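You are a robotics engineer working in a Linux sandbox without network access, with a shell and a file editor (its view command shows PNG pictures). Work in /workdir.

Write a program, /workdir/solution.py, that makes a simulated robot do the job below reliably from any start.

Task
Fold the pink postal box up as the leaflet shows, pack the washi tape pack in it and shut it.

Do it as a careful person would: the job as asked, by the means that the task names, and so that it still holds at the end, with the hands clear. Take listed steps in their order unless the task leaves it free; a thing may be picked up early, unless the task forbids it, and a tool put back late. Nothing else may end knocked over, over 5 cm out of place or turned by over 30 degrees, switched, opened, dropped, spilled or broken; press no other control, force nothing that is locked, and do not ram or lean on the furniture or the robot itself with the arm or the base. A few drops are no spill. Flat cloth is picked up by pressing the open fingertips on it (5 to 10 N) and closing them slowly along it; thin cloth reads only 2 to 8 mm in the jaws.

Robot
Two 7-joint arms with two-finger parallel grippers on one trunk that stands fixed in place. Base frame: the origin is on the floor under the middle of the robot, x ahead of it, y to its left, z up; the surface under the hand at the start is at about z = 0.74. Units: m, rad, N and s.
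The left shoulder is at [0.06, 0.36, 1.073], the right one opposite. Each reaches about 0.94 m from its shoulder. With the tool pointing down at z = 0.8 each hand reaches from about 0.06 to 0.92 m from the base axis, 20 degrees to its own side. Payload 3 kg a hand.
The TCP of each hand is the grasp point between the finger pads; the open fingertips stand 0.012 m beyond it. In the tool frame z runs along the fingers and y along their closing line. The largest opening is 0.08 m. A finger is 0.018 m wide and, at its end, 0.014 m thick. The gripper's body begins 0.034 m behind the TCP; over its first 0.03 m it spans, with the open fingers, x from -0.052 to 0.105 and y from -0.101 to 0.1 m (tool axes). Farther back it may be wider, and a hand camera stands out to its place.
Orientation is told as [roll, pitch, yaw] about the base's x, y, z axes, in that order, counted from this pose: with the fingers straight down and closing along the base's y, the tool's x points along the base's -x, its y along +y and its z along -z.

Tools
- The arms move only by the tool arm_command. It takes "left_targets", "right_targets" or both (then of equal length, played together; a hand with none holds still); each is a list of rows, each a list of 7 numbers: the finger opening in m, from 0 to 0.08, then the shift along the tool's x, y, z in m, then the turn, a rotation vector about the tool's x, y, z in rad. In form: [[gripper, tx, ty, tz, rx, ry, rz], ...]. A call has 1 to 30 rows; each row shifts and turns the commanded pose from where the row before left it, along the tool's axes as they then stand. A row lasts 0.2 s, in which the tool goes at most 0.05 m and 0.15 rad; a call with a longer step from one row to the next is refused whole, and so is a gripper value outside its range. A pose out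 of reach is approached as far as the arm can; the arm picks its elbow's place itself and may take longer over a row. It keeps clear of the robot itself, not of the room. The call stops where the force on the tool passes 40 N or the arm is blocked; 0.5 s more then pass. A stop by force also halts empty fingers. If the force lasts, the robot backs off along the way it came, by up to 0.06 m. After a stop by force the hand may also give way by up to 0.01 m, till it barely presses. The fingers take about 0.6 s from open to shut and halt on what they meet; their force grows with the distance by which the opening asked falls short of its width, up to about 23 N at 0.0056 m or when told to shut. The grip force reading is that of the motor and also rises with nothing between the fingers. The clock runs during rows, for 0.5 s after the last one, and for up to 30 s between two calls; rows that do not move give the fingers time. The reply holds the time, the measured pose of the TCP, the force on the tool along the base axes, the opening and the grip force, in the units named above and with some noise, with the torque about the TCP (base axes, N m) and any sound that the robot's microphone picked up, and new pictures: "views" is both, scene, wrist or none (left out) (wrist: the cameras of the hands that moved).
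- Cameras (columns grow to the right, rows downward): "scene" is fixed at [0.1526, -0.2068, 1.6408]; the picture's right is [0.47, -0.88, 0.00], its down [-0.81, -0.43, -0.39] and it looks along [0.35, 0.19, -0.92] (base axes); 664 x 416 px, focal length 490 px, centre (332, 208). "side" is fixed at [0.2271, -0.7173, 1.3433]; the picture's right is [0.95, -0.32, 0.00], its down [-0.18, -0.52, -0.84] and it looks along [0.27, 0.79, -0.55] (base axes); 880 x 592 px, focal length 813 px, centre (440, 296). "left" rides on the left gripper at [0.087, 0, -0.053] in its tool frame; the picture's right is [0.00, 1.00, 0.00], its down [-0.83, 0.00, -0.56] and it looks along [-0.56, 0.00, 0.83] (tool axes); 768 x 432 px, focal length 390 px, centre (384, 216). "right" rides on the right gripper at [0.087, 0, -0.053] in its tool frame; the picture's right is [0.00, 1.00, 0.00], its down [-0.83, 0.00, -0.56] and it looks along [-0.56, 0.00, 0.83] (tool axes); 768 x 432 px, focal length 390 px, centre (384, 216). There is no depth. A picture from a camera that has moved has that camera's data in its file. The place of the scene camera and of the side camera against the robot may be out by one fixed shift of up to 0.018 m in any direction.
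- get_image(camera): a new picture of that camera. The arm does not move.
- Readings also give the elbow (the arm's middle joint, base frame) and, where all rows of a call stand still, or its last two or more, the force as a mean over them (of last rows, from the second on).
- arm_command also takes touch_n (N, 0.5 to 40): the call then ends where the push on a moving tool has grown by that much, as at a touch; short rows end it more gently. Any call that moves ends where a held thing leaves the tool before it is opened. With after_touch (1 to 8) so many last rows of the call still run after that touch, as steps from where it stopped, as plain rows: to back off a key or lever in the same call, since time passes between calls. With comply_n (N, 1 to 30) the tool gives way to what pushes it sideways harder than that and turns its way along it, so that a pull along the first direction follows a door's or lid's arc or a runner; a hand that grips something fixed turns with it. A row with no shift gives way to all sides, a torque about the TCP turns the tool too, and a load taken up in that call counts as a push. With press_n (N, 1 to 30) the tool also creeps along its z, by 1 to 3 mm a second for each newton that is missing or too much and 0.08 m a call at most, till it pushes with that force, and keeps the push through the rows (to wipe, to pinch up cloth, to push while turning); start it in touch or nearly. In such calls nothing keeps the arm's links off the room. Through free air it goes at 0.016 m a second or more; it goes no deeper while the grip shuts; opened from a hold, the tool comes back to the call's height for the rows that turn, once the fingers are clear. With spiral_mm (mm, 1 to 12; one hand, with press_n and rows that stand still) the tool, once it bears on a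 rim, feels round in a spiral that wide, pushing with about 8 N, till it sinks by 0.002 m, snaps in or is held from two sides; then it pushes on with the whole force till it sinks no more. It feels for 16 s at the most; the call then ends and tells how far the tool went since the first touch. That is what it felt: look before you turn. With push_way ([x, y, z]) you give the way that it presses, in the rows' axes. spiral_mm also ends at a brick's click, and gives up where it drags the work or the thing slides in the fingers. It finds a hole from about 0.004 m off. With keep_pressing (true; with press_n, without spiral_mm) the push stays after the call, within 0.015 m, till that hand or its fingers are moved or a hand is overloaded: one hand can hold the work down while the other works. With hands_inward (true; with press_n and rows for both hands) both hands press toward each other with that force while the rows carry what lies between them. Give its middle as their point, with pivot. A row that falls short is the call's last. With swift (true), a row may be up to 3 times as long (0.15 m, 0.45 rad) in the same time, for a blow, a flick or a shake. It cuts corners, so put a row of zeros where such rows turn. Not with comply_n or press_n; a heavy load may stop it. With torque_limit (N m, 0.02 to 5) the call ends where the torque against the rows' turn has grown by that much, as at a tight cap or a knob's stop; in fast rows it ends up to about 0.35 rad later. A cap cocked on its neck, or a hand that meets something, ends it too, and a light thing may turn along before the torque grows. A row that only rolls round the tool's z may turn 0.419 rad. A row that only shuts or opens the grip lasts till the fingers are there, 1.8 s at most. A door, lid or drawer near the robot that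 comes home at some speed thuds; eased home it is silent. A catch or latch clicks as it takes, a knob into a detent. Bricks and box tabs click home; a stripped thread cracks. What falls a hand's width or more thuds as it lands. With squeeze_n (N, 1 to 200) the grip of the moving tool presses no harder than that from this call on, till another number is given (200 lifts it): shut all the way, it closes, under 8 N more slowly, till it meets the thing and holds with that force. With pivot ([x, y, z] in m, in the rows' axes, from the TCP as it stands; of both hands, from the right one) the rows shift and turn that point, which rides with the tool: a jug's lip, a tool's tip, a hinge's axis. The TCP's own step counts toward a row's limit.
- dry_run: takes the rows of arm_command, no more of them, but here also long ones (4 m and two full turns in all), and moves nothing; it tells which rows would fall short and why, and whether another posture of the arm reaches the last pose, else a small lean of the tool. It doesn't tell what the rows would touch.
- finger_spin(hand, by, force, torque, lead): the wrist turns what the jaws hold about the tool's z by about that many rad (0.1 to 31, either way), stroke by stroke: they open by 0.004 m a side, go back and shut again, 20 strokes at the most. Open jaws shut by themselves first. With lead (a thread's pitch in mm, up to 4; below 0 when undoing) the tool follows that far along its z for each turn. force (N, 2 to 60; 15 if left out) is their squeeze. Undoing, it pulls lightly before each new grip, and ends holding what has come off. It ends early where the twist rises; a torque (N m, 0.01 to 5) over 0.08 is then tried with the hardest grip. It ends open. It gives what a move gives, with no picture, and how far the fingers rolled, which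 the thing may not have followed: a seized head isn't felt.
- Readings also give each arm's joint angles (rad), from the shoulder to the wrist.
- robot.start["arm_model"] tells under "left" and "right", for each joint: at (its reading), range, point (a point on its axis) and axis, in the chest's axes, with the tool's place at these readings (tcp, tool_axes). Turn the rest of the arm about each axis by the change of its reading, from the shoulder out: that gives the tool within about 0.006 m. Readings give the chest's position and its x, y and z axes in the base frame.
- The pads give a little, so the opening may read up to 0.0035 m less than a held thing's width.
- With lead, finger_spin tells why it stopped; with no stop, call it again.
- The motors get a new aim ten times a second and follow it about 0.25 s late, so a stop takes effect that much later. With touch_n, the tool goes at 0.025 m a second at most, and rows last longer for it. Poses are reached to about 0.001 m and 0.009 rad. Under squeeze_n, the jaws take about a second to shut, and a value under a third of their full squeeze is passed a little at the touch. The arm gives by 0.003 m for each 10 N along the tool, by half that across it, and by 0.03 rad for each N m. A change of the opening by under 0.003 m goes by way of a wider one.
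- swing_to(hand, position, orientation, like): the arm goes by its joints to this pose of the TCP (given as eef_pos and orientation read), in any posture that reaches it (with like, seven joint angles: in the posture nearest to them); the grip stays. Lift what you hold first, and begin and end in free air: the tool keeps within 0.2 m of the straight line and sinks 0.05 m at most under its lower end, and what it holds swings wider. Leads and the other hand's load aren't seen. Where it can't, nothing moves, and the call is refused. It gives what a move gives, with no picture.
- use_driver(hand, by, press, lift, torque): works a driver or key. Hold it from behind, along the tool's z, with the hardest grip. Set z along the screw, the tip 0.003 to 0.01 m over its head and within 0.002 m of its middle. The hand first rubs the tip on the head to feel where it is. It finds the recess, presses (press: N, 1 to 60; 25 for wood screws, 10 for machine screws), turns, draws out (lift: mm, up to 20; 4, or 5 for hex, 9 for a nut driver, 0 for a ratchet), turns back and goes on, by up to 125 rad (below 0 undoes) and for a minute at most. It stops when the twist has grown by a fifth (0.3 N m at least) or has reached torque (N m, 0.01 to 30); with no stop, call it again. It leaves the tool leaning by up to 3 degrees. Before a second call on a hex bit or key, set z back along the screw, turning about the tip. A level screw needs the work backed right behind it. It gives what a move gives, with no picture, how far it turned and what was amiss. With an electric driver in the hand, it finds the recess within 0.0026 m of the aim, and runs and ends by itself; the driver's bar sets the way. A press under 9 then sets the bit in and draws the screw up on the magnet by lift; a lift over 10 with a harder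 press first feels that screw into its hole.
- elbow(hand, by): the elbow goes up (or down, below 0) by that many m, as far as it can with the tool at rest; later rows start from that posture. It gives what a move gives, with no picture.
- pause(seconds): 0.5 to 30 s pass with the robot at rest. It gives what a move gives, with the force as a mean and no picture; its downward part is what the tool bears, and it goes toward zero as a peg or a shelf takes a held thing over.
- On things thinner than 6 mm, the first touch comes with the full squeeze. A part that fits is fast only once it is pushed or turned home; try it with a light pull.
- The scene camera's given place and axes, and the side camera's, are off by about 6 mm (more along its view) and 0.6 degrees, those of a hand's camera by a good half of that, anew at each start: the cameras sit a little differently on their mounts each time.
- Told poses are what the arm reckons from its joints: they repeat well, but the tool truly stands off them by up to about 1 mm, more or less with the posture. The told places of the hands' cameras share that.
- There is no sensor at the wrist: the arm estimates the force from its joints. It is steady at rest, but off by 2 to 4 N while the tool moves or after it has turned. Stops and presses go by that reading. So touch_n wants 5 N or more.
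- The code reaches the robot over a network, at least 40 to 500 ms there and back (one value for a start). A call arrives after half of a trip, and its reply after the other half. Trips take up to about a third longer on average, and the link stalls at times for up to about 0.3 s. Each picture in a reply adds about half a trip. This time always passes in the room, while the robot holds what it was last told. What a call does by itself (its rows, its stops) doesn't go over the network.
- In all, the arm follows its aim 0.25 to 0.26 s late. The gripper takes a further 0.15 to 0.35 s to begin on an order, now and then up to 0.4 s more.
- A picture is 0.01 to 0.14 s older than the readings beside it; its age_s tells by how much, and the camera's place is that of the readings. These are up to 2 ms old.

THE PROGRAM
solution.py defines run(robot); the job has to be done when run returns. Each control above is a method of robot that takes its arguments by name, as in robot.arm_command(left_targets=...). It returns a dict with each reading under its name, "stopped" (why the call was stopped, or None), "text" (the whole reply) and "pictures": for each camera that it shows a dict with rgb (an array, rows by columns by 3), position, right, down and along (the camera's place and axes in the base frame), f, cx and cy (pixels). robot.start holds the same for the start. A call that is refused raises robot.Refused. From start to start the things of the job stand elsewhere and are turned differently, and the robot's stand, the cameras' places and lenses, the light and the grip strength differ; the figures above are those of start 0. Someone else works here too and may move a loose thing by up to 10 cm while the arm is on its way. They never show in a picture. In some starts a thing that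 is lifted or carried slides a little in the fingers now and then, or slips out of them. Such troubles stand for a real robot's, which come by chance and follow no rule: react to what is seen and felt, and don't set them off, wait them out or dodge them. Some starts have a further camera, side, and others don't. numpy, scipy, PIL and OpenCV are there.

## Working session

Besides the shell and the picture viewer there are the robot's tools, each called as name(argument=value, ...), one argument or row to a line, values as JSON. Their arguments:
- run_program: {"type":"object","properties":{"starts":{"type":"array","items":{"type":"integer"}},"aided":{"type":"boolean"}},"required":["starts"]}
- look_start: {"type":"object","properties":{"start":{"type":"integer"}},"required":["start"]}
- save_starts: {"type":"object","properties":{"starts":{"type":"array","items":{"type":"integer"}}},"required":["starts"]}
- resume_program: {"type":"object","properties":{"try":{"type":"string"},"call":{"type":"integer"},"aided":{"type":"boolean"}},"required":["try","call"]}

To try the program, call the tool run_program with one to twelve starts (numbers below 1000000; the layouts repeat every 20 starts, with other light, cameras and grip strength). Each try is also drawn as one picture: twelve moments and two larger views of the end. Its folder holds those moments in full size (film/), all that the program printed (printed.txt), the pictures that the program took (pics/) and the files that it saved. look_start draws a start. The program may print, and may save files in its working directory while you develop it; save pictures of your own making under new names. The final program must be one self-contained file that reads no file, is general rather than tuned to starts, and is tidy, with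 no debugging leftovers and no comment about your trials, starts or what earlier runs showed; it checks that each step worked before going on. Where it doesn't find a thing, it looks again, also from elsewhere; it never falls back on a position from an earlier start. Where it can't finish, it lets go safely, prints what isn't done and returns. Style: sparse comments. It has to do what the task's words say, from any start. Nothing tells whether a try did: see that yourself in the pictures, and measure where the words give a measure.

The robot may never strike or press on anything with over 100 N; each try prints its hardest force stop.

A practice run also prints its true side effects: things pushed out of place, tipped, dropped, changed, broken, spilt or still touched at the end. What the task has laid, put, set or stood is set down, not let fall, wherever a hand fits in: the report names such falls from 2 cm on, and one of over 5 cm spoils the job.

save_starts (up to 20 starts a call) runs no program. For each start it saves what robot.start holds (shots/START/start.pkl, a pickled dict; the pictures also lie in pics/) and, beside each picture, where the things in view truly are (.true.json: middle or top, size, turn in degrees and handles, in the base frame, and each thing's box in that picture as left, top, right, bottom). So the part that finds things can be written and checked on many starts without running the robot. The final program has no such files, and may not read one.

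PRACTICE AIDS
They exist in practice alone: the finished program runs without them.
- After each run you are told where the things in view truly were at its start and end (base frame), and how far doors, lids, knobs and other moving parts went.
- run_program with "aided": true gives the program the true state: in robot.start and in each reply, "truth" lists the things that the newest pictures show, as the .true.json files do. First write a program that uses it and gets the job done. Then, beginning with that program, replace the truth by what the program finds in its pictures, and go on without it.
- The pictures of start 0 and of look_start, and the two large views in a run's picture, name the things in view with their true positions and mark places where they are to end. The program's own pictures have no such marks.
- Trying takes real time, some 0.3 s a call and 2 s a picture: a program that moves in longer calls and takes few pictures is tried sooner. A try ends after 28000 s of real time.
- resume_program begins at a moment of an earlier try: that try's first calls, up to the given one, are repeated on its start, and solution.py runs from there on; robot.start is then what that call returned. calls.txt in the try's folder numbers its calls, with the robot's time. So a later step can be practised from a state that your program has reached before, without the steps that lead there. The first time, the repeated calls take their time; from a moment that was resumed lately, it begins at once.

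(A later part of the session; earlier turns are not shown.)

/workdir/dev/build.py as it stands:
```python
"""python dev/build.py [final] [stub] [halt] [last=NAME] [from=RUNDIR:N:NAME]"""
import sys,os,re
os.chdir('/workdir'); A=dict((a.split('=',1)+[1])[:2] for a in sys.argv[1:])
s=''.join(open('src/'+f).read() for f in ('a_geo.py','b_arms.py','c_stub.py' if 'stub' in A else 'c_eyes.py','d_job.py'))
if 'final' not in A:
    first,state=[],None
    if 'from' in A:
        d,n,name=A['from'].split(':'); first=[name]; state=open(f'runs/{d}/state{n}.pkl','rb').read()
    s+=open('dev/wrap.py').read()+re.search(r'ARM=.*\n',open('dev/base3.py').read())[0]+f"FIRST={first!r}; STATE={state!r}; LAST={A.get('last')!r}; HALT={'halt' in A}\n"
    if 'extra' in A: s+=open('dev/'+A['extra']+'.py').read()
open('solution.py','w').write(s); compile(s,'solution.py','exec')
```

View /workdir/pics/m1.png

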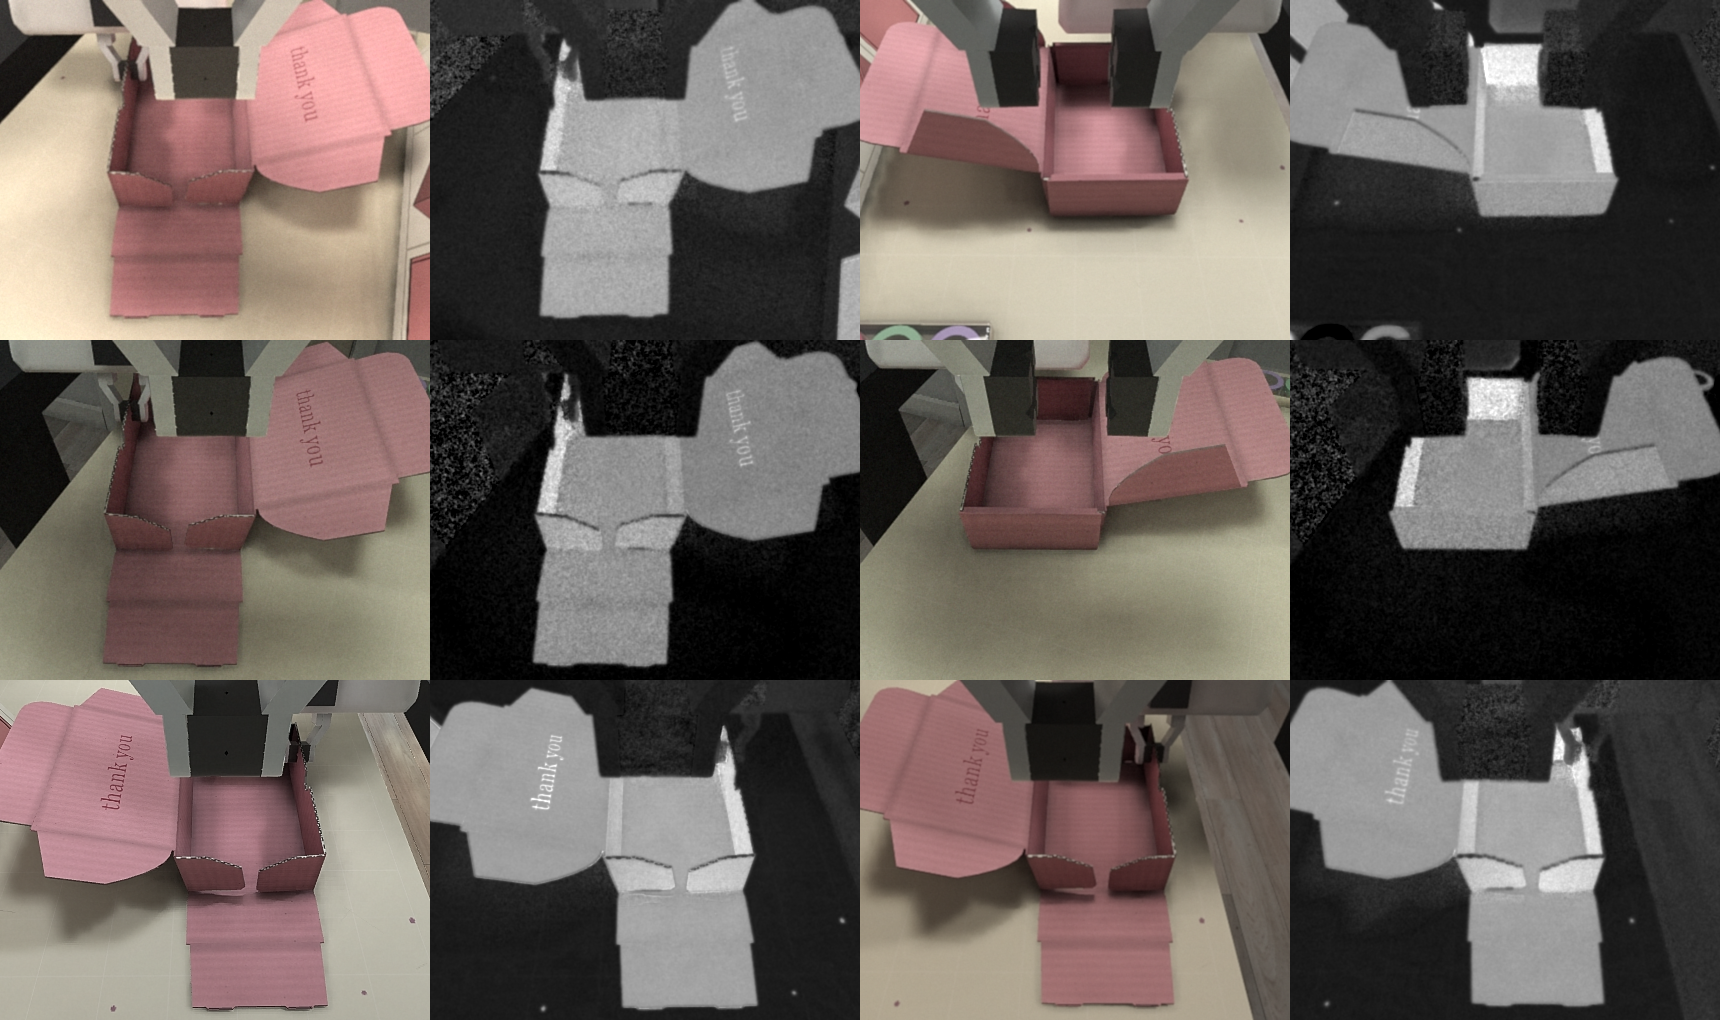

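```bash
cd /workdir && python dev/build.py stub last=moving && echo ok
```

```text
ok
```

run_program(
  starts=[21,22,24,25,26,27,29,30,32,33,35,39],
  aided=true,
)

```text
start 21: the program ran to its end; ended at 39 s after 27 calls; force stops 0; side effects: none; picture: runs/076_start21/film.png
truly, at the start (base frame, m): pink postal box middle [0.486, -0.123, 0.741], turned -97.0 degrees; washi tape pack middle [0.45, 0.088, 0.751], turned 9.0 degrees; pink postal box inside top [0.49, -0.123, 0.742], turned -97.0 degrees; pink postal box left inner wall middle [0.506, 0.043, 0.741], turned to -0.0 degrees (shut 90.0, open 0.0); letter peg middle [0.525, -0.55, 0.767], turned -90.0 degrees; letter peg middle [0.58, -0.55, 0.767], turned -90.0 degrees; pink postal box left wall top middle [0.503, 0.017, 0.741], turned to -0.0 degrees (shut 90.0, open 0.0); pink postal box left outer wall middle [0.499, -0.009, 0.741], turned to -0.0 degrees (shut 90.0, open 0.0); pink postal box left back ear middle [0.574, -0.021, 0.741], turned to 0.0 degrees (shut 90.0, open 0.0); letter rack middle [0.525, -0.55, 0.75], turned -90.0 degrees; pink postal box right inner wall middle [0.466, -0.289, 0.741], turned to 0.0 degrees (shut 90.0, open 0.0); pink postal box right wall top middle [0.469, -0.263, 0.741], turned to 0.0 degrees (shut 90.0, open 0.0); pink postal box right back ear middle [0.548, -0.243, 0.741], turned to 0.0 degrees (shut 90.0, open 0.0); pink postal box left front ear middle [0.424, -0.003, 0.741], turned to -0.0 degrees (shut 90.0, open 0.0); pink postal box left lid wing middle [0.653, -0.042, 0.741], turned to 0.0 degrees (shut 90.0, open 0.0); pink postal box right lid wing middle [0.629, -0.241, 0.741], turned to 0.0 degrees (shut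 90.0, open 0.0)
truly, at the end (base frame, m): pink postal box middle [0.486, -0.123, 0.741], turned -97.0 degrees; washi tape pack middle [0.664, 0.079, 0.75], turned 0.0 degrees; pink postal box inside top [0.49, -0.123, 0.742], turned -97.0 degrees; pink postal box left lid wing middle [0.653, -0.042, 0.741], turned to -0.0 degrees (shut 90.0, open 0.0); pink postal box left back ear middle [0.574, -0.021, 0.741], turned to -0.0 degrees (shut 90.0, open 0.0); pink postal box left inner wall middle [0.506, 0.043, 0.741], turned to -0.0 degrees (shut 90.0, open 0.0); pink postal box left wall top middle [0.503, 0.017, 0.741], turned to -0.0 degrees (shut 90.0, open 0.0); pink postal box left outer wall middle [0.499, -0.009, 0.741], turned to 0.0 degrees (shut 90.0, open 0.0); letter peg middle [0.47, -0.55, 0.767], turned -90.0 degrees; pink postal box right inner wall middle [0.466, -0.289, 0.741], turned to -0.0 degrees (shut 90.0, open 0.0); letter peg middle [0.525, -0.55, 0.767], turned -90.0 degrees; pink postal box right wall top middle [0.469, -0.263, 0.741], turned to -0.0 degrees (shut 90.0, open 0.0); pink postal box lid middle [0.639, -0.141, 0.741], turned to 0.0 degrees (shut 90.0, open 0.0); letter rack middle [0.525, -0.55, 0.75], turned -90.0 degrees; pink postal box right outer wall middle [0.472, -0.237, 0.741], turned to -0.0 degrees (shut 90.0, open 0.0); pink postal box tuck flap middle [0.711, -0.15, 0.741], turned to 0.0 degrees (shut 90.0, open 0.0)
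truly, parts that move: pink postal box left inner wall turns from 90 (shut) to 0 (open) degrees: -0 at the start, -0 to -0 on the way, -0 at the end; pink postal box left wall top turns from 90 (shut) to 0 (open) degrees: -0 at the start, -0 to -0 on the way, -0 at the end; pink postal box left outer wall turns from 90 (shut) to 0 (open) degrees: -0 at the start, -0 to -0 on the way, 0 at the end; pink postal box left back ear turns from 90 (shut) to 0 (open) degrees: 0 at the start, 0 to 0 on the way, -0 at the end; pink postal box right inner wall turns from 90 (shut) to 0 (open) degrees: 0 at the start, 0 to 0 on the way, -0 at the end; pink postal box right wall top turns from 90 (shut) to 0 (open) degrees: 0 at the start, 0 to 0 on the way, -0 at the end; pink postal box right back ear turns from 90 (shut) to 0 (open) degrees: 0 at the start, 0 to 0 on the way, 0 at the end; pink postal box left front ear turns from 90 (shut) to 0 (open) degrees: -0 at the start, -0 to -0 on the way, 0 at the end

start 22: the program ran to its end; ended at 42 s after 27 calls; force stops 0; side effects: none; picture: runs/076_start22/film.png
truly, at the start (base frame, m): pink postal box middle [0.377, -0.158, 0.741], turned -78.0 degrees; washi tape pack middle [0.524, 0.111, 0.75], turned 158.0 degrees; pink postal box inside top [0.381, -0.157, 0.742], turned -78.0 degrees; pink postal box right wall top middle [0.407, -0.297, 0.741], turned to 0.0 degrees (shut 90.0, open 0.0); pink postal box right outer wall middle [0.401, -0.271, 0.741], turned to 0.0 degrees (shut 90.0, open 0.0); pink postal box right inner wall middle [0.412, -0.322, 0.741], turned to 0.0 degrees (shut 90.0, open 0.0); pink postal box right back ear middle [0.475, -0.252, 0.741], turned to 0.0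 degrees (shut 90.0, open 0.0); pink postal box right front ear middle [0.326, -0.283, 0.741], turned to -0.0 degrees (shut 90.0, open 0.0); pink postal box right lid wing middle [0.551, -0.224, 0.741], turned to 0.0 degrees (shut 90.0, open 0.0); pink postal box back wall middle [0.453, -0.142, 0.741], turned to -0.0 degrees (shut 90.0, open 0.0); letter peg middle [0.425, -0.5, 0.767], turned -90.0 degrees; pink postal box front wall middle [0.302, -0.174, 0.741], turned to 0.0 degrees (shut 90.0, open 0.0); letter peg middle [0.48, -0.5, 0.767], turned -90.0 degrees; pink postal box lid middle [0.528, -0.127, 0.741], turned to -0.0 degrees (shut 90.0, open 0.0); letter peg middle [0.37, -0.5, 0.767], turned -90.0 degrees; letter rack middle [0.425, -0.5, 0.75], turned -90.0 degrees
truly, at the end (base frame, m): pink postal box middle [0.377, -0.158, 0.741], turned -78.0 degrees; washi tape pack middle [0.565, 0.127, 0.75], turned -180.0 degrees; pink postal box inside top [0.381, -0.157, 0.742], turned -78.0 degrees; letter peg middle [0.425, -0.5, 0.767], turned -90.0 degrees; letter peg middle [0.48, -0.5, 0.767], turned -90.0 degrees; letter peg middle [0.37, -0.5, 0.767], turned -90.0 degrees; pink postal box left lid wing middle [0.51, -0.028, 0.741], turned to 0.0 degrees (shut 90.0, open 0.0); letter rack middle [0.425, -0.5, 0.75], turned -90.0 degrees; pink postal box right inner wall middle [0.412, -0.322, 0.741], turned to 0.0 degrees (shut 90.0, open 0.0); pink postal box right wall top middle [0.407, -0.297, 0.741], turned to 0.0 degrees (shut 90.0, open 0.0); pink postal box right outer wall middle [0.401, -0.271, 0.741], turned to 0.0 degrees (shut 90.0, open 0.0); pink postal box left back ear middle [0.429, -0.034, 0.741], turned to 0.0 degrees (shut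 90.0, open 0.0); pink postal box right back ear middle [0.475, -0.252, 0.741], turned to 0.0 degrees (shut 90.0, open 0.0); pink postal box right front ear middle [0.326, -0.283, 0.741], turned to -0.0 degrees (shut 90.0, open 0.0); pink postal box tuck flap middle [0.6, -0.112, 0.741], turned to -0.0 degrees (shut 90.0, open 0.0); leaflet middle [0.734, -0.115, 0.873], turned -90.0 degrees
truly, parts that move: pink postal box right wall top turns from 90 (shut) to 0 (open) degrees: 0 at the start, 0 to 0 on the way, 0 at the end; pink postal box right outer wall turns from 90 (shut) to 0 (open) degrees: 0 at the start, 0 to 0 on the way, 0 at the end; pink postal box right inner wall turns from 90 (shut) to 0 (open) degrees: 0 at the start, 0 to 0 on the way, 0 at the end; pink postal box right back ear turns from 90 (shut) to 0 (open) degrees: 0 at the start, 0 to 0 on the way, 0 at the end; pink postal box right front ear turns from 90 (shut) to 0 (open) degrees: -0 at the start, -0 to -0 on the way, -0 at the end; pink postal box right lid wing turns from 90 (shut) to 0 (open) degrees: 0 at the start, 0 to 0 on the way, 0 at the end; pink postal box back wall turns from 90 (shut) to 0 (open) degrees: -0 at the start, -0 to -0 on the way, -0 at the end; pink postal box front wall turns from 90 (shut) to 0 (open) degrees: 0 at the start, 0 to 0 on the way, 0 at the end

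start 24: the program ran to its end; ended at 41 s after 27 calls; force stops 0; side effects: none; picture: runs/076_start24/film.png
truly, at the start (base frame, m): pink postal box middle [0.369, -0.101, 0.741], turned -89.0 degrees; washi tape pack middle [0.583, 0.094, 0.75], turned 95.0 degrees; pink postal box inside top [0.373, -0.101, 0.742], turned -89.0 degrees; letter peg middle [0.53, -0.5, 0.767], turned -90.0 degrees; letter rack middle [0.475, -0.5, 0.75], turned -90.0 degrees; pink postal box left lid wing middle [0.523, 0.002, 0.741], turned to 0.0 degrees (shut 90.0, open 0.0); pink postal box right lid wing middle [0.527, -0.198, 0.741], turned to 0.0 degrees (shut 90.0, open 0.0); letter peg middle [0.42, -0.5, 0.767], turned -90.0 degrees; pink postal box right back ear middle [0.447, -0.211, 0.741], turned to 0.0 degrees (shut 90.0, open 0.0); pink postal box left back ear middle [0.442, 0.012, 0.741], turned to 0.0 degrees (shut 90.0, open 0.0); pink postal box right inner wall middle [0.373, -0.268, 0.741], turned to 0.0 degrees (shut 90.0, open 0.0); pink postal box right wall top middle [0.372, -0.242, 0.741], turned to 0.0 degrees (shut 90.0, open 0.0); pink postal box left inner wall middle [0.365, 0.066, 0.741], turned to 0.0 degrees (shut 90.0, open 0.0); pink postal box left wall top middle [0.366, 0.04, 0.741], turned to 0.0 degrees (shut 90.0, open 0.0); pink postal box right outer wall middle [0.372, -0.216, 0.741], turned to 0.0 degrees (shut 90.0, open 0.0); pink postal box left outer wall middle [0.366, 0.014, 0.741], turned to 0.0 degrees (shut 90.0, open 0.0)
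truly, at the end (base frame, m): pink postal box middle [0.369, -0.101, 0.741], turned -89.0 degrees; washi tape pack middle [0.615, 0.128, 0.75], turned -180.0 degrees; pink postal box inside top [0.373, -0.101, 0.742], turned -89.0 degrees; pink postal box left lid wing middle [0.523, 0.002, 0.741], turned to 0.0 degrees (shut 90.0, open 0.0); letter peg middle [0.475, -0.5, 0.767], turned -90.0 degrees; letter peg middle [0.53, -0.5, 0.767], turned -90.0 degrees; letter rack middle [0.475, -0.5, 0.75], turned -90.0 degrees; pink postal box left back ear middle [0.442, 0.012, 0.741], turned to 0.0 degrees (shut 90.0, open 0.0); pink postal box right inner wall middle [0.373, -0.268, 0.741], turned to 0.0 degrees (shut 90.0, open 0.0); pink postal box tuck flap middle [0.596, -0.096, 0.741], turned to -0.0 degrees (shut 90.0, open 0.0); pink postal box right wall top middle [0.372, -0.242, 0.741], turned to 0.0 degrees (shut 90.0, open 0.0); pink postal box lid middle [0.523, -0.098, 0.741], turned to -0.0 degrees (shut 90.0, open 0.0); pink postal box right back ear middle [0.447, -0.211, 0.741], turned to 0.0 degrees (shut 90.0, open 0.0); pink postal box right outer wall middle [0.372, -0.216, 0.741], turned to 0.0 degrees (shut 90.0, open 0.0); leaflet middle [0.784, -0.115, 0.873], turned -90.0 degrees; pink postal box left inner wall middle [0.365, 0.066, 0.741], turned to 0.0 degrees (shut 90.0, open 0.0)
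truly, parts that move: pink postal box left lid wing turns from 90 (shut) to 0 (open) degrees: 0 at the start, 0 to 0 on the way, 0 at the end; pink postal box right lid wing turns from 90 (shut) to 0 (open) degrees: 0 at the start, 0 to 0 on the way, 0 at the end; pink postal box right back ear turns from 90 (shut) to 0 (open) degrees: 0 at the start, 0 to 0 on the way, 0 at the end; pink postal box left back ear turns from 90 (shut) to 0 (open) degrees: 0 at the start, 0 to 0 on the way, 0 at the end; pink postal box right inner wall turns from 90 (shut) to 0 (open) degrees: 0 at the start, 0 to 0 on the way, 0 at the end; pink postal box right wall top turns from 90 (shut) to 0 (open) degrees: 0 at the start, 0 to 0 on the way, 0 at the end; pink postal box left inner wall turns from 90 (shut) to 0 (open) degrees: 0 at the start, 0 to 0 on the way, 0 at the end; pink postal box left wall top turns from 90 (shut) to 0 (open) degrees: 0 at the start, 0 to 0 on the way, 0 at the end

start 25: the program ran to its end; ended at 38 s after 27 calls; force stops 0; side effects: none; picture: runs/076_start25/film.png
truly, at the start (base frame, m): pink postal box middle [0.348, -0.098, 0.741], turned -78.0 degrees; washi tape pack middle [0.541, 0.052, 0.751], turned -25.0 degrees; pink postal box inside top [0.352, -0.097, 0.742], turned -78.0 degrees; pink postal box left lid wing middle [0.479, 0.033, 0.741], turned to -0.0 degrees (shut 90.0, open 0.0); pink postal box tuck flap middle [0.57, -0.049, 0.741], turned to -0.0 degrees (shut 90.0, open 0.0); pink postal box right inner wall middle [0.384, -0.261, 0.741], turned to -0.0 degrees (shut 90.0, open 0.0); pink postal box right wall top middle [0.378, -0.236, 0.741], turned to -0.0 degrees (shut 90.0, open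 0.0); pink postal box right back ear middle [0.446, -0.19, 0.741], turned to -0.0 degrees (shut 90.0, open 0.0); pink postal box right outer wall middle [0.373, -0.21, 0.741], turned to -0.0 degrees (shut 90.0, open 0.0); pink postal box lid middle [0.498, -0.065, 0.741], turned to -0.0 degrees (shut 90.0, open 0.0); pink postal box left back ear middle [0.398, 0.027, 0.741], turned to 0.0 degrees (shut 90.0, open 0.0); pink postal box right lid wing middle [0.522, -0.162, 0.741], turned to 0.0 degrees (shut 90.0, open 0.0); pink postal box right front ear middle [0.298, -0.223, 0.741], turned to -0.0 degrees (shut 90.0, open 0.0); leaflet middle [0.734, -0.155, 0.873], turned -88.0 degrees; letter peg middle [0.425, -0.55, 0.767], turned -90.0 degrees; letter peg middle [0.48, -0.55, 0.767], turned -90.0 degrees
truly, at the end (base frame, m): pink postal box middle [0.348, -0.098, 0.741], turned -78.0 degrees; washi tape pack middle [0.567, 0.076, 0.751], turned 0.0 degrees; pink postal box inside top [0.352, -0.097, 0.742], turned -78.0 degrees; pink postal box left lid wing middle [0.479, 0.033, 0.741], turned to -0.0 degrees (shut 90.0, open 0.0); pink postal box tuck flap middle [0.57, -0.05, 0.741], turned to 0.0 degrees (shut 90.0, open 0.0); pink postal box lid middle [0.498, -0.065, 0.741], turned to -0.0 degrees (shut 90.0, open 0.0); pink postal box left back ear middle [0.398, 0.027, 0.741], turned to -0.0 degrees (shut 90.0, open 0.0); letter peg middle [0.425, -0.55, 0.767], turned -90.0 degrees; letter peg middle [0.48, -0.55, 0.767], turned -90.0 degrees; letter peg middle [0.37, -0.55, 0.767], turned -90.0 degrees; letter rack middle [0.425, -0.55, 0.75], turned -90.0 degrees; pink postal box back wall middle [0.424, -0.082, 0.741], turned to 0.0 degrees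 (shut 90.0, open 0.0); pink postal box right inner wall middle [0.384, -0.261, 0.741], turned to -0.0 degrees (shut 90.0, open 0.0); pink postal box right wall top middle [0.378, -0.236, 0.741], turned to -0.0 degrees (shut 90.0, open 0.0); leaflet middle [0.734, -0.155, 0.873], turned -88.0 degrees; pink postal box right lid wing middle [0.522, -0.162, 0.741], turned to -0.0 degrees (shut 90.0, open 0.0)
truly, parts that move: pink postal box left lid wing turns from 90 (shut) to 0 (open) degrees: -0 at the start, -0 to -0 on the way, -0 at the end; pink postal box tuck flap turns from 90 (shut) to 0 (open) degrees: -0 at the start, -0 to -0 on the way, 0 at the end; pink postal box right inner wall turns from 90 (shut) to 0 (open) degrees: -0 at the start, -0 to -0 on the way, -0 at the end; pink postal box right wall top turns from 90 (shut) to 0 (open) degrees: -0 at the start, -0 to -0 on the way, -0 at the end; pink postal box right back ear turns from 90 (shut) to 0 (open) degrees: -0 at the start, -0 to -0 on the way, -0 at the end; pink postal box right outer wall turns from 90 (shut) to 0 (open) degrees: -0 at the start, -0 to -0 on the way, -0 at the end; pink postal box lid turns from 90 (shut) to 0 (open) degrees: -0 at the start, -0 to -0 on the way, -0 at the end; pink postal box left back ear turns from 90 (shut) to 0 (open) degrees: 0 at the start, 0 to 0 on the way, -0 at the end

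start 26: the program ran to its end; ended at 38 s after 27 calls; force stops 0; side effects: none; picture: runs/076_start26/film.png
truly, at the start (base frame, m): pink postal box middle [0.345, -0.104, 0.741], turned -89.0 degrees; washi tape pack middle [0.536, 0.048, 0.751], turned -167.0 degrees; pink postal box inside top [0.349, -0.103, 0.742], turned -89.0 degrees; pink postal box right lid wing middle [0.503, -0.2, 0.741], turned to 0.0 degrees (shut 90.0, open 0.0); pink postal box right back ear middle [0.424, -0.213, 0.741], turned to 0.0 degrees (shut 90.0, open 0.0); pink postal box right inner wall middle [0.349, -0.271, 0.741], turned to 0.0 degrees (shut 90.0, open 0.0); pink postal box right wall top middle [0.348, -0.245, 0.741], turned to 0.0 degrees (shut 90.0, open 0.0); pink postal box right outer wall middle [0.348, -0.219, 0.741], turned to -0.0 degrees (shut 90.0, open 0.0); letter peg middle [0.48, -0.55, 0.767], turned -90.0 degrees; letter peg middle [0.425, -0.55, 0.767], turned -90.0 degrees; pink postal box lid middle [0.499, -0.1, 0.741], turned to 0.0 degrees (shut 90.0, open 0.0); leaflet middle [0.735, -0.12, 0.873], turned -88.0 degrees; letter rack middle [0.425, -0.55, 0.75], turned -90.0 degrees; letter peg middle [0.37, -0.55, 0.767], turned -90.0 degrees; pink postal box back wall middle [0.422, -0.102, 0.741], turned to -0.0 degrees (shut 90.0, open 0.0); pink postal box tuck flap middle [0.572, -0.098, 0.741], turned to 0.0 degrees (shut 90.0, open 0.0)
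truly, at the end (base frame, m): pink postal box middle [0.345, -0.104, 0.741], turned -89.0 degrees; washi tape pack middle [0.565, 0.077, 0.75], turned 180.0 degrees; pink postal box inside top [0.349, -0.103, 0.742], turned -89.0 degrees; pink postal box left lid wing middle [0.498, 0.0, 0.741], turned to -0.0 degrees (shut 90.0, open 0.0); pink postal box left back ear middle [0.418, 0.01, 0.741], turned to -0.0 degrees (shut 90.0, open 0.0); pink postal box tuck flap middle [0.572, -0.098, 0.741], turned to 0.0 degrees (shut 90.0, open 0.0); letter peg middle [0.425, -0.55, 0.767], turned -90.0 degrees; pink postal box lid middle [0.499, -0.1, 0.741], turned to -0.0 degrees (shut 90.0, open 0.0); letter peg middle [0.48, -0.55, 0.767], turned -90.0 degrees; letter peg middle [0.37, -0.55, 0.767], turned -90.0 degrees; letter rack middle [0.425, -0.55, 0.75], turned -90.0 degrees; leaflet middle [0.735, -0.12, 0.873], turned -88.0 degrees; pink postal box right inner wall middle [0.349, -0.271, 0.741], turned to -0.0 degrees (shut 90.0, open 0.0); pink postal box left inner wall middle [0.341, 0.064, 0.741], turned to -0.0 degrees (shut 90.0, open 0.0); pink postal box left wall top middle [0.341, 0.038, 0.741], turned to -0.0 degrees (shut 90.0, open 0.0); pink postal box back wall middle [0.422, -0.102, 0.741], turned to 0.0 degrees (shut 90.0, open 0.0)
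truly, parts that move: pink postal box right lid wing turns from 90 (shut) to 0 (open) degrees: 0 at the start, 0 to 0 on the way, -0 at the end; pink postal box right back ear turns from 90 (shut) to 0 (open) degrees: 0 at the start, 0 to 0 on the way, 0 at the end; pink postal box right inner wall turns from 90 (shut) to 0 (open) degrees: 0 at the start, 0 to 0 on the way, -0 at the end; pink postal box right wall top turns from 90 (shut) to 0 (open) degrees: 0 at the start, 0 to 0 on the way, 0 at the end; pink postal box right outer wall turns from 90 (shut) to 0 (open) degrees: -0 at the start, -0 to -0 on the way, -0 at the end; pink postal box lid turns from 90 (shut) to 0 (open) degrees: 0 at the start, 0 to 0 on the way, -0 at the end; pink postal box back wall turns from 90 (shut) to 0 (open) degrees: -0 at the start, -0 to -0 on the way, 0 at the end; pink postal box tuck flap turns from 90 (shut) to 0 (open) degrees: 0 at the start, 0 to 0 on the way, 0 at the end

start 27: the program ran to its end; ended at 44 s after 27 calls; force stops 0; side effects: none; picture: runs/076_start27/film.png
truly, at the start (base frame, m): pink postal box middle [0.362, 0.055, 0.741], turned -87.0 degrees; washi tape pack middle [0.509, 0.138, 0.752], turned -86.0 degrees; pink postal box inside top [0.366, 0.055, 0.742], turned -87.0 degrees; leaflet middle [0.734, -0.065, 0.873], turned -90.0 degrees; pink postal box right lid wing middle [0.523, -0.037, 0.741], turned to 0.0 degrees (shut 90.0, open 0.0); pink postal box left lid wing middle [0.512, 0.163, 0.741], turned to -0.0 degrees (shut 90.0, open 0.0); pink postal box right back ear middle [0.443, -0.052, 0.741], turned to 0.0 degrees (shut 90.0, open 0.0); pink postal box left back ear middle [0.431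, 0.17, 0.741], turned to 0.0 degrees (shut 90.0, open 0.0); pink postal box tuck flap middle [0.588, 0.067, 0.741], turned to 0.0 degrees (shut 90.0, open 0.0); pink postal box left inner wall middle [0.353, 0.222, 0.741], turned to -0.0 degrees (shut 90.0, open 0.0); pink postal box left wall top middle [0.354, 0.196, 0.741], turned to -0.0 degrees (shut 90.0, open 0.0); pink postal box lid middle [0.515, 0.063, 0.741], turned to 0.0 degrees (shut 90.0, open 0.0); pink postal box left outer wall middle [0.355, 0.17, 0.741], turned to 0.0 degrees (shut 90.0, open 0.0); pink postal box right inner wall middle [0.37, -0.112, 0.741], turned to -0.0 degrees (shut 90.0, open 0.0); pink postal box right wall top middle [0.369, -0.086, 0.741], turned to -0.0 degrees (shut 90.0, open 0.0); letter peg middle [0.48, -0.45, 0.767], turned -90.0 degrees
truly, at the end (base frame, m): pink postal box middle [0.362, 0.055, 0.741], turned -87.0 degrees; washi tape pack middle [0.565, 0.177, 0.752], turned -1.0 degrees; pink postal box inside top [0.366, 0.055, 0.742], turned -87.0 degrees; pink postal box left lid wing middle [0.513, 0.163, 0.741], turned to -0.0 degrees (shut 90.0, open 0.0); pink postal box tuck flap middle [0.589, 0.067, 0.741], turned to 0.1 degrees (shut 90.0, open 0.0); letter peg middle [0.425, -0.45, 0.767], turned -90.0 degrees; pink postal box lid middle [0.516, 0.063, 0.741], turned to -0.1 degrees (shut 90.0, open 0.0); letter peg middle [0.48, -0.45, 0.767], turned -90.0 degrees; pink postal box left back ear middle [0.432, 0.17, 0.741], turned to 0.0 degrees (shut 90.0, open 0.0); letter peg middle [0.37, -0.45, 0.767], turned -90.0 degrees; letter rack middle [0.425, -0.45, 0.75], turned -90.0 degrees; pink postal box back wall middle [0.439, 0.059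, 0.741], turned to 0.0 degrees (shut 90.0, open 0.0); pink postal box left outer wall middle [0.356, 0.17, 0.741], turned to 0.0 degrees (shut 90.0, open 0.0); pink postal box left wall top middle [0.355, 0.196, 0.741], turned to -0.0 degrees (shut 90.0, open 0.0); pink postal box left inner wall middle [0.353, 0.222, 0.741], turned to -0.0 degrees (shut 90.0, open 0.0); pink postal box right lid wing middle [0.523, -0.037, 0.741], turned to 0.0 degrees (shut 90.0, open 0.0)
truly, parts that move: pink postal box right lid wing turns from 90 (shut) to 0 (open) degrees: 0 at the start, 0 to 0 on the way, 0 at the end; pink postal box left lid wing turns from 90 (shut) to 0 (open) degrees: -0 at the start, -0.1 to -0 on the way, -0 at the end; pink postal box right back ear turns from 90 (shut) to 0 (open) degrees: 0 at the start, 0 to 0 on the way, -0 at the end; pink postal box left back ear turns from 90 (shut) to 0 (open) degrees: 0 at the start, 0 to 0 on the way, 0 at the end; pink postal box tuck flap turns from 90 (shut) to 0 (open) degrees: 0 at the start, 0 to 0.1 on the way, 0.1 at the end; pink postal box left inner wall turns from 90 (shut) to 0 (open) degrees: -0 at the start, -0 to -0 on the way, -0 at the end; pink postal box left wall top turns from 90 (shut) to 0 (open) degrees: -0 at the start, -0 to -0 on the way, -0 at the end; pink postal box lid turns from 90 (shut) to 0 (open) degrees: 0 at the start, -0.1 to 0 on the way, -0.1 at the end

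start 29: the program ran to its end; ended at 49 s after 27 calls; force stops 0; side effects: none; picture: runs/076_start29/film.png
truly, at the start (base frame, m): pink postal box middle [0.339, -0.023, 0.741], turned -88.0 degrees; washi tape pack middle [0.55, 0.141, 0.75], turned 139.0 degrees; pink postal box inside top [0.343, -0.023, 0.742], turned -88.0 degrees; pink postal box right lid wing middle [0.498, -0.118, 0.741], turned to 0.0 degrees (shut 90.0, open 0.0); leaflet middle [0.734, -0.065, 0.873], turned -90.0 degrees; pink postal box right back ear middle [0.419, -0.132, 0.741], turned to 0.0 degrees (shut 90.0, open 0.0); pink postal box tuck flap middle [0.566, -0.015, 0.741], turned to -0.0 degrees (shut 90.0, open 0.0); pink postal box lid middle [0.493, -0.018, 0.741], turned to -0.0 degrees (shut 90.0, open 0.0); pink postal box back wall middle [0.416, -0.02, 0.741], turned to -0.0 degrees (shut 90.0, open 0.0); pink postal box left lid wing middle [0.492, 0.082, 0.741], turned to 0.0 degrees (shut 90.0, open 0.0); pink postal box right inner wall middle [0.344, -0.19, 0.741], turned to 0.0 degrees (shut 90.0, open 0.0); pink postal box right wall top middle [0.344, -0.164, 0.741], turned to 0.0 degrees (shut 90.0, open 0.0); pink postal box right outer wall middle [0.343, -0.138, 0.741], turned to 0.0 degrees (shut 90.0, open 0.0); pink postal box left back ear middle [0.411, 0.091, 0.741], turned to 0.0 degrees (shut 90.0, open 0.0); letter peg middle [0.48, -0.45, 0.767], turned -90.0 degrees; letter peg middle [0.425, -0.45, 0.767], turned -90.0 degrees
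truly, at the end (base frame, m): pink postal box middle [0.339, -0.023, 0.741], turned -88.0 degrees; washi tape pack middle [0.565, 0.177, 0.75], turned -179.0 degrees; pink postal box inside top [0.343, -0.023, 0.742], turned -88.0 degrees; pink postal box left lid wing middle [0.492, 0.082, 0.741], turned to 0.0 degrees (shut 90.0, open 0.0); letter peg middle [0.425, -0.45, 0.767], turned -90.0 degrees; letter peg middle [0.48, -0.45, 0.767], turned -90.0 degrees; letter peg middle [0.37, -0.45, 0.767], turned -90.0 degrees; letter rack middle [0.425, -0.45, 0.75], turned -90.0 degrees; pink postal box left back ear middle [0.411, 0.091, 0.741], turned to 0.0 degrees (shut 90.0, open 0.0); pink postal box tuck flap middle [0.566, -0.015, 0.741], turned to -0.0 degrees (shut 90.0, open 0.0); pink postal box lid middle [0.493, -0.018, 0.741], turned to -0.0 degrees (shut 90.0, open 0.0); pink postal box left inner wall middle [0.333, 0.144, 0.741], turned to 0.0 degrees (shut 90.0, open 0.0); pink postal box left wall top middle [0.334, 0.118, 0.741], turned to 0.0 degrees (shut 90.0, open 0.0); pink postal box left outer wall middle [0.335, 0.092, 0.741], turned to 0.0 degrees (shut 90.0, open 0.0); pink postal box back wall middle [0.416, -0.02, 0.741], turned to -0.0 degrees (shut 90.0, open 0.0); leaflet middle [0.734, -0.065, 0.873], turned -90.0 degrees
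truly, parts that move: pink postal box right lid wing turns from 90 (shut) to 0 (open) degrees: 0 at the start, 0 to 0 on the way, 0 at the end; pink postal box right back ear turns from 90 (shut) to 0 (open) degrees: 0 at the start, 0 to 0 on the way, 0 at the end; pink postal box tuck flap turns from 90 (shut) to 0 (open) degrees: -0 at the start, -0 to -0 on the way, -0 at the end; pink postal box lid turns from 90 (shut) to 0 (open) degrees: -0 at the start, -0 to -0 on the way, -0 at the end; pink postal box back wall turns from 90 (shut) to 0 (open) degrees: -0 at the start, -0 to -0 on the way, -0 at the end; pink postal box left lid wing turns from 90 (shut) to 0 (open) degrees: 0 at the start, 0 to 0 on the way, 0 at the end; pink postal box right inner wall turns from 90 (shut) to 0 (open) degrees: 0 at the start, 0 to 0 on the way, 0 at the end; pink postal box right wall top turns from 90 (shut) to 0 (open) degrees: 0 at the start, 0 to 0 on the way, 0 at the end

start 30: the program ran to its end; ended at 35 s after 27 calls; force stops 0; side effects: none; picture: runs/076_start30/film.png
truly, at the start (base frame, m): pink postal box middle [0.424, -0.123, 0.741], turned -102.0 degrees; washi tape pack middle [0.556, 0.122, 0.75], turned -12.0 degrees; pink postal box inside top [0.428, -0.124, 0.742], turned -102.0 degrees; pink postal box right inner wall middle [0.388, -0.286, 0.741], turned to 0.0 degrees (shut 90.0, open 0.0); pink postal box right wall top middle [0.394, -0.261, 0.741], turned to 0.0 degrees (shut 90.0, open 0.0); pink postal box right back ear middle [0.474, -0.248, 0.741], turned to 0.0 degrees (shut 90.0, open 0.0); pink postal box right outer wall middle [0.399, -0.235, 0.741], turned to 0.0 degrees (shut 90.0, open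 0.0); pink postal box right front ear middle [0.326, -0.216, 0.741], turned to -0.0 degrees (shut 90.0, open 0.0); pink postal box right lid wing middle [0.555, -0.254, 0.741], turned to 0.0 degrees (shut 90.0, open 0.0); letter peg middle [0.47, -0.5, 0.767], turned -90.0 degrees; letter peg middle [0.525, -0.5, 0.767], turned -90.0 degrees; pink postal box back wall middle [0.5, -0.139, 0.741], turned to -0.0 degrees (shut 90.0, open 0.0); pink postal box left inner wall middle [0.459, 0.04, 0.741], turned to 0.0 degrees (shut 90.0, open 0.0); pink postal box left lid wing middle [0.598, -0.058, 0.741], turned to 0.0 degrees (shut 90.0, open 0.0); letter rack middle [0.525, -0.5, 0.75], turned -90.0 degrees; pink postal box left back ear middle [0.522, -0.03, 0.741], turned to 0.0 degrees (shut 90.0, open 0.0)
truly, at the end (base frame, m): pink postal box middle [0.424, -0.123, 0.741], turned -102.0 degrees; washi tape pack middle [0.665, 0.127, 0.75], turned 0.0 degrees; pink postal box inside top [0.428, -0.124, 0.742], turned -102.0 degrees; letter peg middle [0.47, -0.5, 0.767], turned -90.0 degrees; letter peg middle [0.525, -0.5, 0.767], turned -90.0 degrees; pink postal box left lid wing middle [0.598, -0.058, 0.741], turned to 0.0 degrees (shut 90.0, open 0.0); pink postal box right inner wall middle [0.388, -0.286, 0.741], turned to 0.0 degrees (shut 90.0, open 0.0); letter rack middle [0.525, -0.5, 0.75], turned -90.0 degrees; letter peg middle [0.58, -0.5, 0.767], turned -90.0 degrees; pink postal box right wall top middle [0.394, -0.261, 0.741], turned to 0.0 degrees (shut 90.0, open 0.0); pink postal box left back ear middle [0.522, -0.03, 0.741], turned to 0.0 degrees (shut 90.0, open 0.0); pink postal box right back ear middle [0.474, -0.248, 0.741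], turned to 0.0 degrees (shut 90.0, open 0.0); pink postal box left inner wall middle [0.459, 0.04, 0.741], turned to 0.0 degrees (shut 90.0, open 0.0); pink postal box right outer wall middle [0.399, -0.235, 0.741], turned to 0.0 degrees (shut 90.0, open 0.0); pink postal box left wall top middle [0.454, 0.015, 0.741], turned to 0.0 degrees (shut 90.0, open 0.0); pink postal box right lid wing middle [0.555, -0.254, 0.741], turned to 0.0 degrees (shut 90.0, open 0.0)
truly, parts that move: pink postal box right inner wall turns from 90 (shut) to 0 (open) degrees: 0 at the start, 0 to 0 on the way, 0 at the end; pink postal box right wall top turns from 90 (shut) to 0 (open) degrees: 0 at the start, 0 to 0 on the way, 0 at the end; pink postal box right back ear turns from 90 (shut) to 0 (open) degrees: 0 at the start, 0 to 0 on the way, 0 at the end; pink postal box right outer wall turns from 90 (shut) to 0 (open) degrees: 0 at the start, 0 to 0 on the way, 0 at the end; pink postal box right front ear turns from 90 (shut) to 0 (open) degrees: -0 at the start, -0 to -0 on the way, -0 at the end; pink postal box right lid wing turns from 90 (shut) to 0 (open) degrees: 0 at the start, 0 to 0 on the way, 0 at the end; pink postal box back wall turns from 90 (shut) to 0 (open) degrees: -0 at the start, -0 to -0 on the way, -0 at the end; pink postal box left inner wall turns from 90 (shut) to 0 (open) degrees: 0 at the start, 0 to 0 on the way, 0 at the end

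start 32: the program ran to its end; ended at 45 s after 27 calls; force stops 0; side effects: none; picture: runs/076_start32/film.png
truly, at the start (base frame, m): pink postal box middle [0.347, -0.117, 0.741], turned -74.0 degrees; washi tape pack middle [0.546, 0.092, 0.75], turned 167.0 degrees; pink postal box inside top [0.351, -0.116, 0.742], turned -74.0 degrees; letter peg middle [0.48, -0.5, 0.767], turned -90.0 degrees; leaflet middle [0.736, -0.117, 0.873], turned -88.0 degrees; pink postal box right lid wing middle [0.524, -0.17, 0.741], turned to 0.0 degrees (shut 90.0, open 0.0); pink postal box right back ear middle [0.45, -0.203, 0.741], turned to 0.0 degrees (shut 90.0, open 0.0); letter peg middle [0.425, -0.5, 0.767], turned -90.0 degrees; pink postal box right inner wall middle [0.393, -0.278, 0.741], turned to 0.0 degrees (shut 90.0, open 0.0); pink postal box left lid wing middle [0.469, 0.022, 0.741], turned to 0.0 degrees (shut 90.0, open 0.0); pink postal box right wall top middle [0.386, -0.253, 0.741], turned to 0.0 degrees (shut 90.0, open 0.0); letter rack middle [0.425, -0.5, 0.75], turned -90.0 degrees; pink postal box tuck flap middle [0.565, -0.055, 0.741], turned to -0.0 degrees (shut 90.0, open 0.0); pink postal box right outer wall middle [0.378, -0.227, 0.741], turned to 0.0 degrees (shut 90.0, open 0.0); letter peg middle [0.37, -0.5, 0.767], turned -90.0 degrees; pink postal box lid middle [0.495, -0.075, 0.741], turned to -0.0 degrees (shut 90.0, open 0.0)
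truly, at the end (base frame, m): pink postal box middle [0.347, -0.117, 0.741], turned -74.0 degrees; washi tape pack middle [0.565, 0.128, 0.75], turned -180.0 degrees; pink postal box inside top [0.351, -0.116, 0.742], turned -74.0 degrees; pink postal box left lid wing middle [0.469, 0.022, 0.741], turned to 0.0 degrees (shut 90.0, open 0.0); letter peg middle [0.48, -0.5, 0.767], turned -90.0 degrees; letter peg middle [0.37, -0.5, 0.767], turned -90.0 degrees; letter rack middle [0.425, -0.5, 0.75], turned -90.0 degrees; pink postal box tuck flap middle [0.565, -0.055, 0.741], turned to -0.0 degrees (shut 90.0, open 0.0); pink postal box right inner wall middle [0.393, -0.278, 0.741], turned to 0.0 degrees (shut 90.0, open 0.0); pink postal box left back ear middle [0.389, 0.011, 0.741], turned to 0.0 degrees (shut 90.0, open 0.0); pink postal box lid middle [0.495, -0.075, 0.741], turned to -0.0 degrees (shut 90.0, open 0.0); pink postal box right wall top middle [0.386, -0.253, 0.741], turned to 0.0 degrees (shut 90.0, open 0.0); pink postal box right outer wall middle [0.378, -0.227, 0.741], turned to 0.0 degrees (shut 90.0, open 0.0); pink postal box right back ear middle [0.45, -0.203, 0.741], turned to 0.0 degrees (shut 90.0, open 0.0); pink postal box right front ear middle [0.304, -0.245, 0.741], turned to -0.0 degrees (shut 90.0, open 0.0); leaflet middle [0.736, -0.117, 0.873], turned -88.0 degrees
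truly, parts that move: pink postal box right lid wing turns from 90 (shut) to 0 (open) degrees: 0 at the start, 0 to 0 on the way, 0 at the end; pink postal box right back ear turns from 90 (shut) to 0 (open) degrees: 0 at the start, 0 to 0 on the way, 0 at the end; pink postal box right inner wall turns from 90 (shut) to 0 (open) degrees: 0 at the start, 0 to 0 on the way, 0 at the end; pink postal box left lid wing turns from 90 (shut) to 0 (open) degrees: 0 at the start, 0 to 0 on the way, 0 at the end; pink postal box right wall top turns from 90 (shut) to 0 (open) degrees: 0 at the start, 0 to 0 on the way, 0 at the end; pink postal box tuck flap turns from 90 (shut) to 0 (open) degrees: -0 at the start, -0 to -0 on the way, -0 at the end; pink postal box right outer wall turns from 90 (shut) to 0 (open) degrees: 0 at the start, 0 to 0 on the way, 0 at the end; pink postal box lid turns from 90 (shut) to 0 (open) degrees: -0 at the start, -0 to -0 on the way, -0 at the end

start 33: the program ran to its end; ended at 45 s after 27 calls; force stops 0; side effects: none; picture: runs/076_start33/film.png
truly, at the start (base frame, m): pink postal box middle [0.373, -0.085, 0.741], turned -105.0 degrees; washi tape pack middle [0.514, 0.11, 0.75], turned -24.0 degrees; pink postal box inside top [0.376, -0.086, 0.742], turned -105.0 degrees; pink postal box right back ear middle [0.416, -0.212, 0.741], turned to 0.0 degrees (shut 90.0, open 0.0); pink postal box right lid wing middle [0.496, -0.223, 0.741], turned to 0.0 degrees (shut 90.0, open 0.0); pink postal box right inner wall middle [0.328, -0.246, 0.741], turned to 0.0 degrees (shut 90.0, open 0.0); pink postal box right wall top middle [0.335, -0.221, 0.741], turned to 0.0 degrees (shut 90.0, open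 0.0); pink postal box right outer wall middle [0.342, -0.196, 0.741], turned to 0.0 degrees (shut 90.0, open 0.0); pink postal box lid middle [0.521, -0.126, 0.741], turned to -0.0 degrees (shut 90.0, open 0.0); pink postal box back wall middle [0.447, -0.105, 0.741], turned to -0.0 degrees (shut 90.0, open 0.0); letter peg middle [0.425, -0.5, 0.767], turned -90.0 degrees; letter peg middle [0.48, -0.5, 0.767], turned -90.0 degrees; letter peg middle [0.37, -0.5, 0.767], turned -90.0 degrees; pink postal box tuck flap middle [0.591, -0.146, 0.741], turned to -0.0 degrees (shut 90.0, open 0.0); pink postal box right front ear middle [0.27, -0.172, 0.741], turned to -0.0 degrees (shut 90.0, open 0.0); letter rack middle [0.425, -0.5, 0.75], turned -90.0 degrees
truly, at the end (base frame, m): pink postal box middle [0.373, -0.085, 0.741], turned -105.0 degrees; washi tape pack middle [0.566, 0.128, 0.75], turned 0.0 degrees; pink postal box inside top [0.376, -0.086, 0.742], turned -105.0 degrees; pink postal box left back ear middle [0.475, 0.002, 0.741], turned to 0.0 degrees (shut 90.0, open 0.0); pink postal box left inner wall middle [0.417, 0.076, 0.741], turned to 0.0 degrees (shut 90.0, open 0.0); letter peg middle [0.48, -0.5, 0.767], turned -90.0 degrees; pink postal box left lid wing middle [0.55, -0.03, 0.741], turned to 0.0 degrees (shut 90.0, open 0.0); pink postal box left wall top middle [0.41, 0.051, 0.741], turned to 0.0 degrees (shut 90.0, open 0.0); letter rack middle [0.425, -0.5, 0.75], turned -90.0 degrees; pink postal box left outer wall middle [0.403, 0.026, 0.741], turned to 0.0 degrees (shut 90.0, open 0.0); pink postal box right inner wall middle [0.328, -0.246, 0.741], turned to 0.0 degrees (shut 90.0, open 0.0); pink postal box right back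 ear middle [0.416, -0.212, 0.741], turned to 0.0 degrees (shut 90.0, open 0.0); pink postal box right lid wing middle [0.496, -0.223, 0.741], turned to 0.0 degrees (shut 90.0, open 0.0); pink postal box left front ear middle [0.329, 0.043, 0.741], turned to -0.0 degrees (shut 90.0, open 0.0); leaflet middle [0.734, -0.115, 0.873], turned -90.0 degrees; pink postal box right wall top middle [0.335, -0.221, 0.741], turned to 0.0 degrees (shut 90.0, open 0.0)
truly, parts that move: pink postal box right back ear turns from 90 (shut) to 0 (open) degrees: 0 at the start, 0 to 0 on the way, 0 at the end; pink postal box right lid wing turns from 90 (shut) to 0 (open) degrees: 0 at the start, 0 to 0 on the way, 0 at the end; pink postal box right inner wall turns from 90 (shut) to 0 (open) degrees: 0 at the start, 0 to 0 on the way, 0 at the end; pink postal box right wall top turns from 90 (shut) to 0 (open) degrees: 0 at the start, 0 to 0 on the way, 0 at the end; pink postal box right outer wall turns from 90 (shut) to 0 (open) degrees: 0 at the start, 0 to 0 on the way, 0 at the end; pink postal box lid turns from 90 (shut) to 0 (open) degrees: -0 at the start, -0 to -0 on the way, -0 at the end; pink postal box back wall turns from 90 (shut) to 0 (open) degrees: -0 at the start, -0 to -0 on the way, -0 at the end; pink postal box tuck flap turns from 90 (shut) to 0 (open) degrees: -0 at the start, -0 to -0 on the way, -0 at the end

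start 35: the program ran to its end; ended at 37 s after 27 calls; force stops 0; side effects: none; picture: runs/076_start35/film.png
truly, at the start (base frame, m): pink postal box middle [0.335, -0.146, 0.741], turned -74.0 degrees; washi tape pack middle [0.473, 0.057, 0.75], turned -24.0 degrees; pink postal box inside top [0.339, -0.145, 0.742], turned -74.0 degrees; pink postal box right inner wall middle [0.38, -0.307, 0.741], turned to 0.0 degrees (shut 90.0, open 0.0); pink postal box right wall top middle [0.373, -0.282, 0.741], turned to 0.0 degrees (shut 90.0, open 0.0); pink postal box right outer wall middle [0.366, -0.256, 0.741], turned to 0.0 degrees (shut 90.0, open 0.0); pink postal box right back ear middle [0.438, -0.232, 0.741], turned to 0.0 degrees (shut 90.0, open 0.0); pink postal box right front ear middle [0.292, -0.274, 0.741], turned to -0.0 degrees (shut 90.0, open 0.0); letter peg middle [0.425, -0.55, 0.767], turned -90.0 degrees; pink postal box right lid wing middle [0.512, -0.2, 0.741], turned to 0.0 degrees (shut 90.0, open 0.0); letter peg middle [0.48, -0.55, 0.767], turned -90.0 degrees; letter peg middle [0.37, -0.55, 0.767], turned -90.0 degrees; letter rack middle [0.425, -0.55, 0.75], turned -90.0 degrees; pink postal box back wall middle [0.41, -0.125, 0.741], turned to -0.0 degrees (shut 90.0, open 0.0); pink postal box left back ear middle [0.378, -0.018, 0.741], turned to 0.0 degrees (shut 90.0, open 0.0); pink postal box left lid wing middle [0.458, -0.007, 0.741], turned to 0.0 degrees (shut 90.0, open 0.0)
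truly, at the end (base frame, m): pink postal box middle [0.335, -0.146, 0.741], turned -74.0 degrees; washi tape pack middle [0.565, 0.077, 0.75], turned 0.0 degrees; pink postal box inside top [0.339, -0.145, 0.742], turned -74.0 degrees; pink postal box left lid wing middle [0.458, -0.007, 0.741], turned to 0.0 degrees (shut 90.0, open 0.0); pink postal box tuck flap middle [0.554, -0.084, 0.741], turned to -0.0 degrees (shut 90.0, open 0.0); pink postal box right inner wall middle [0.38, -0.307, 0.741], turned to 0.0 degrees (shut 90.0, open 0.0); letter peg middle [0.48, -0.55, 0.767], turned -90.0 degrees; pink postal box lid middle [0.483, -0.104, 0.741], turned to -0.0 degrees (shut 90.0, open 0.0); pink postal box right wall top middle [0.373, -0.282, 0.741], turned to 0.0 degrees (shut 90.0, open 0.0); letter rack middle [0.425, -0.55, 0.75], turned -90.0 degrees; pink postal box left back ear middle [0.378, -0.018, 0.741], turned to 0.0 degrees (shut 90.0, open 0.0); pink postal box right outer wall middle [0.366, -0.256, 0.741], turned to 0.0 degrees (shut 90.0, open 0.0); pink postal box right back ear middle [0.438, -0.232, 0.741], turned to 0.0 degrees (shut 90.0, open 0.0); pink postal box right front ear middle [0.292, -0.274, 0.741], turned to -0.0 degrees (shut 90.0, open 0.0); pink postal box back wall middle [0.41, -0.125, 0.741], turned to -0.0 degrees (shut 90.0, open 0.0); leaflet middle [0.743, -0.164, 0.873], turned -90.0 degrees
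truly, parts that move: pink postal box right inner wall turns from 90 (shut) to 0 (open) degrees: 0 at the start, 0 to 0 on the way, 0 at the end; pink postal box right wall top turns from 90 (shut) to 0 (open) degrees: 0 at the start, 0 to 0 on the way, 0 at the end; pink postal box right outer wall turns from 90 (shut) to 0 (open) degrees: 0 at the start, 0 to 0 on the way, 0 at the end; pink postal box right back ear turns from 90 (shut) to 0 (open) degrees: 0 at the start, 0 to 0 on the way, 0 at the end; pink postal box right front ear turns from 90 (shut) to 0 (open) degrees: -0 at the start, -0 to -0 on the way, -0 at the end; pink postal box right lid wing turns from 90 (shut) to 0 (open) degrees: 0 at the start, 0 to 0 on the way, 0 at the end; pink postal box back wall turns from 90 (shut) to 0 (open) degrees: -0 at the start, -0 to -0 on the way, -0 at the end; pink postal box left back ear turns from 90 (shut) to 0 (open) degrees: 0 at the start, 0 to 0 on the way, 0 at the end

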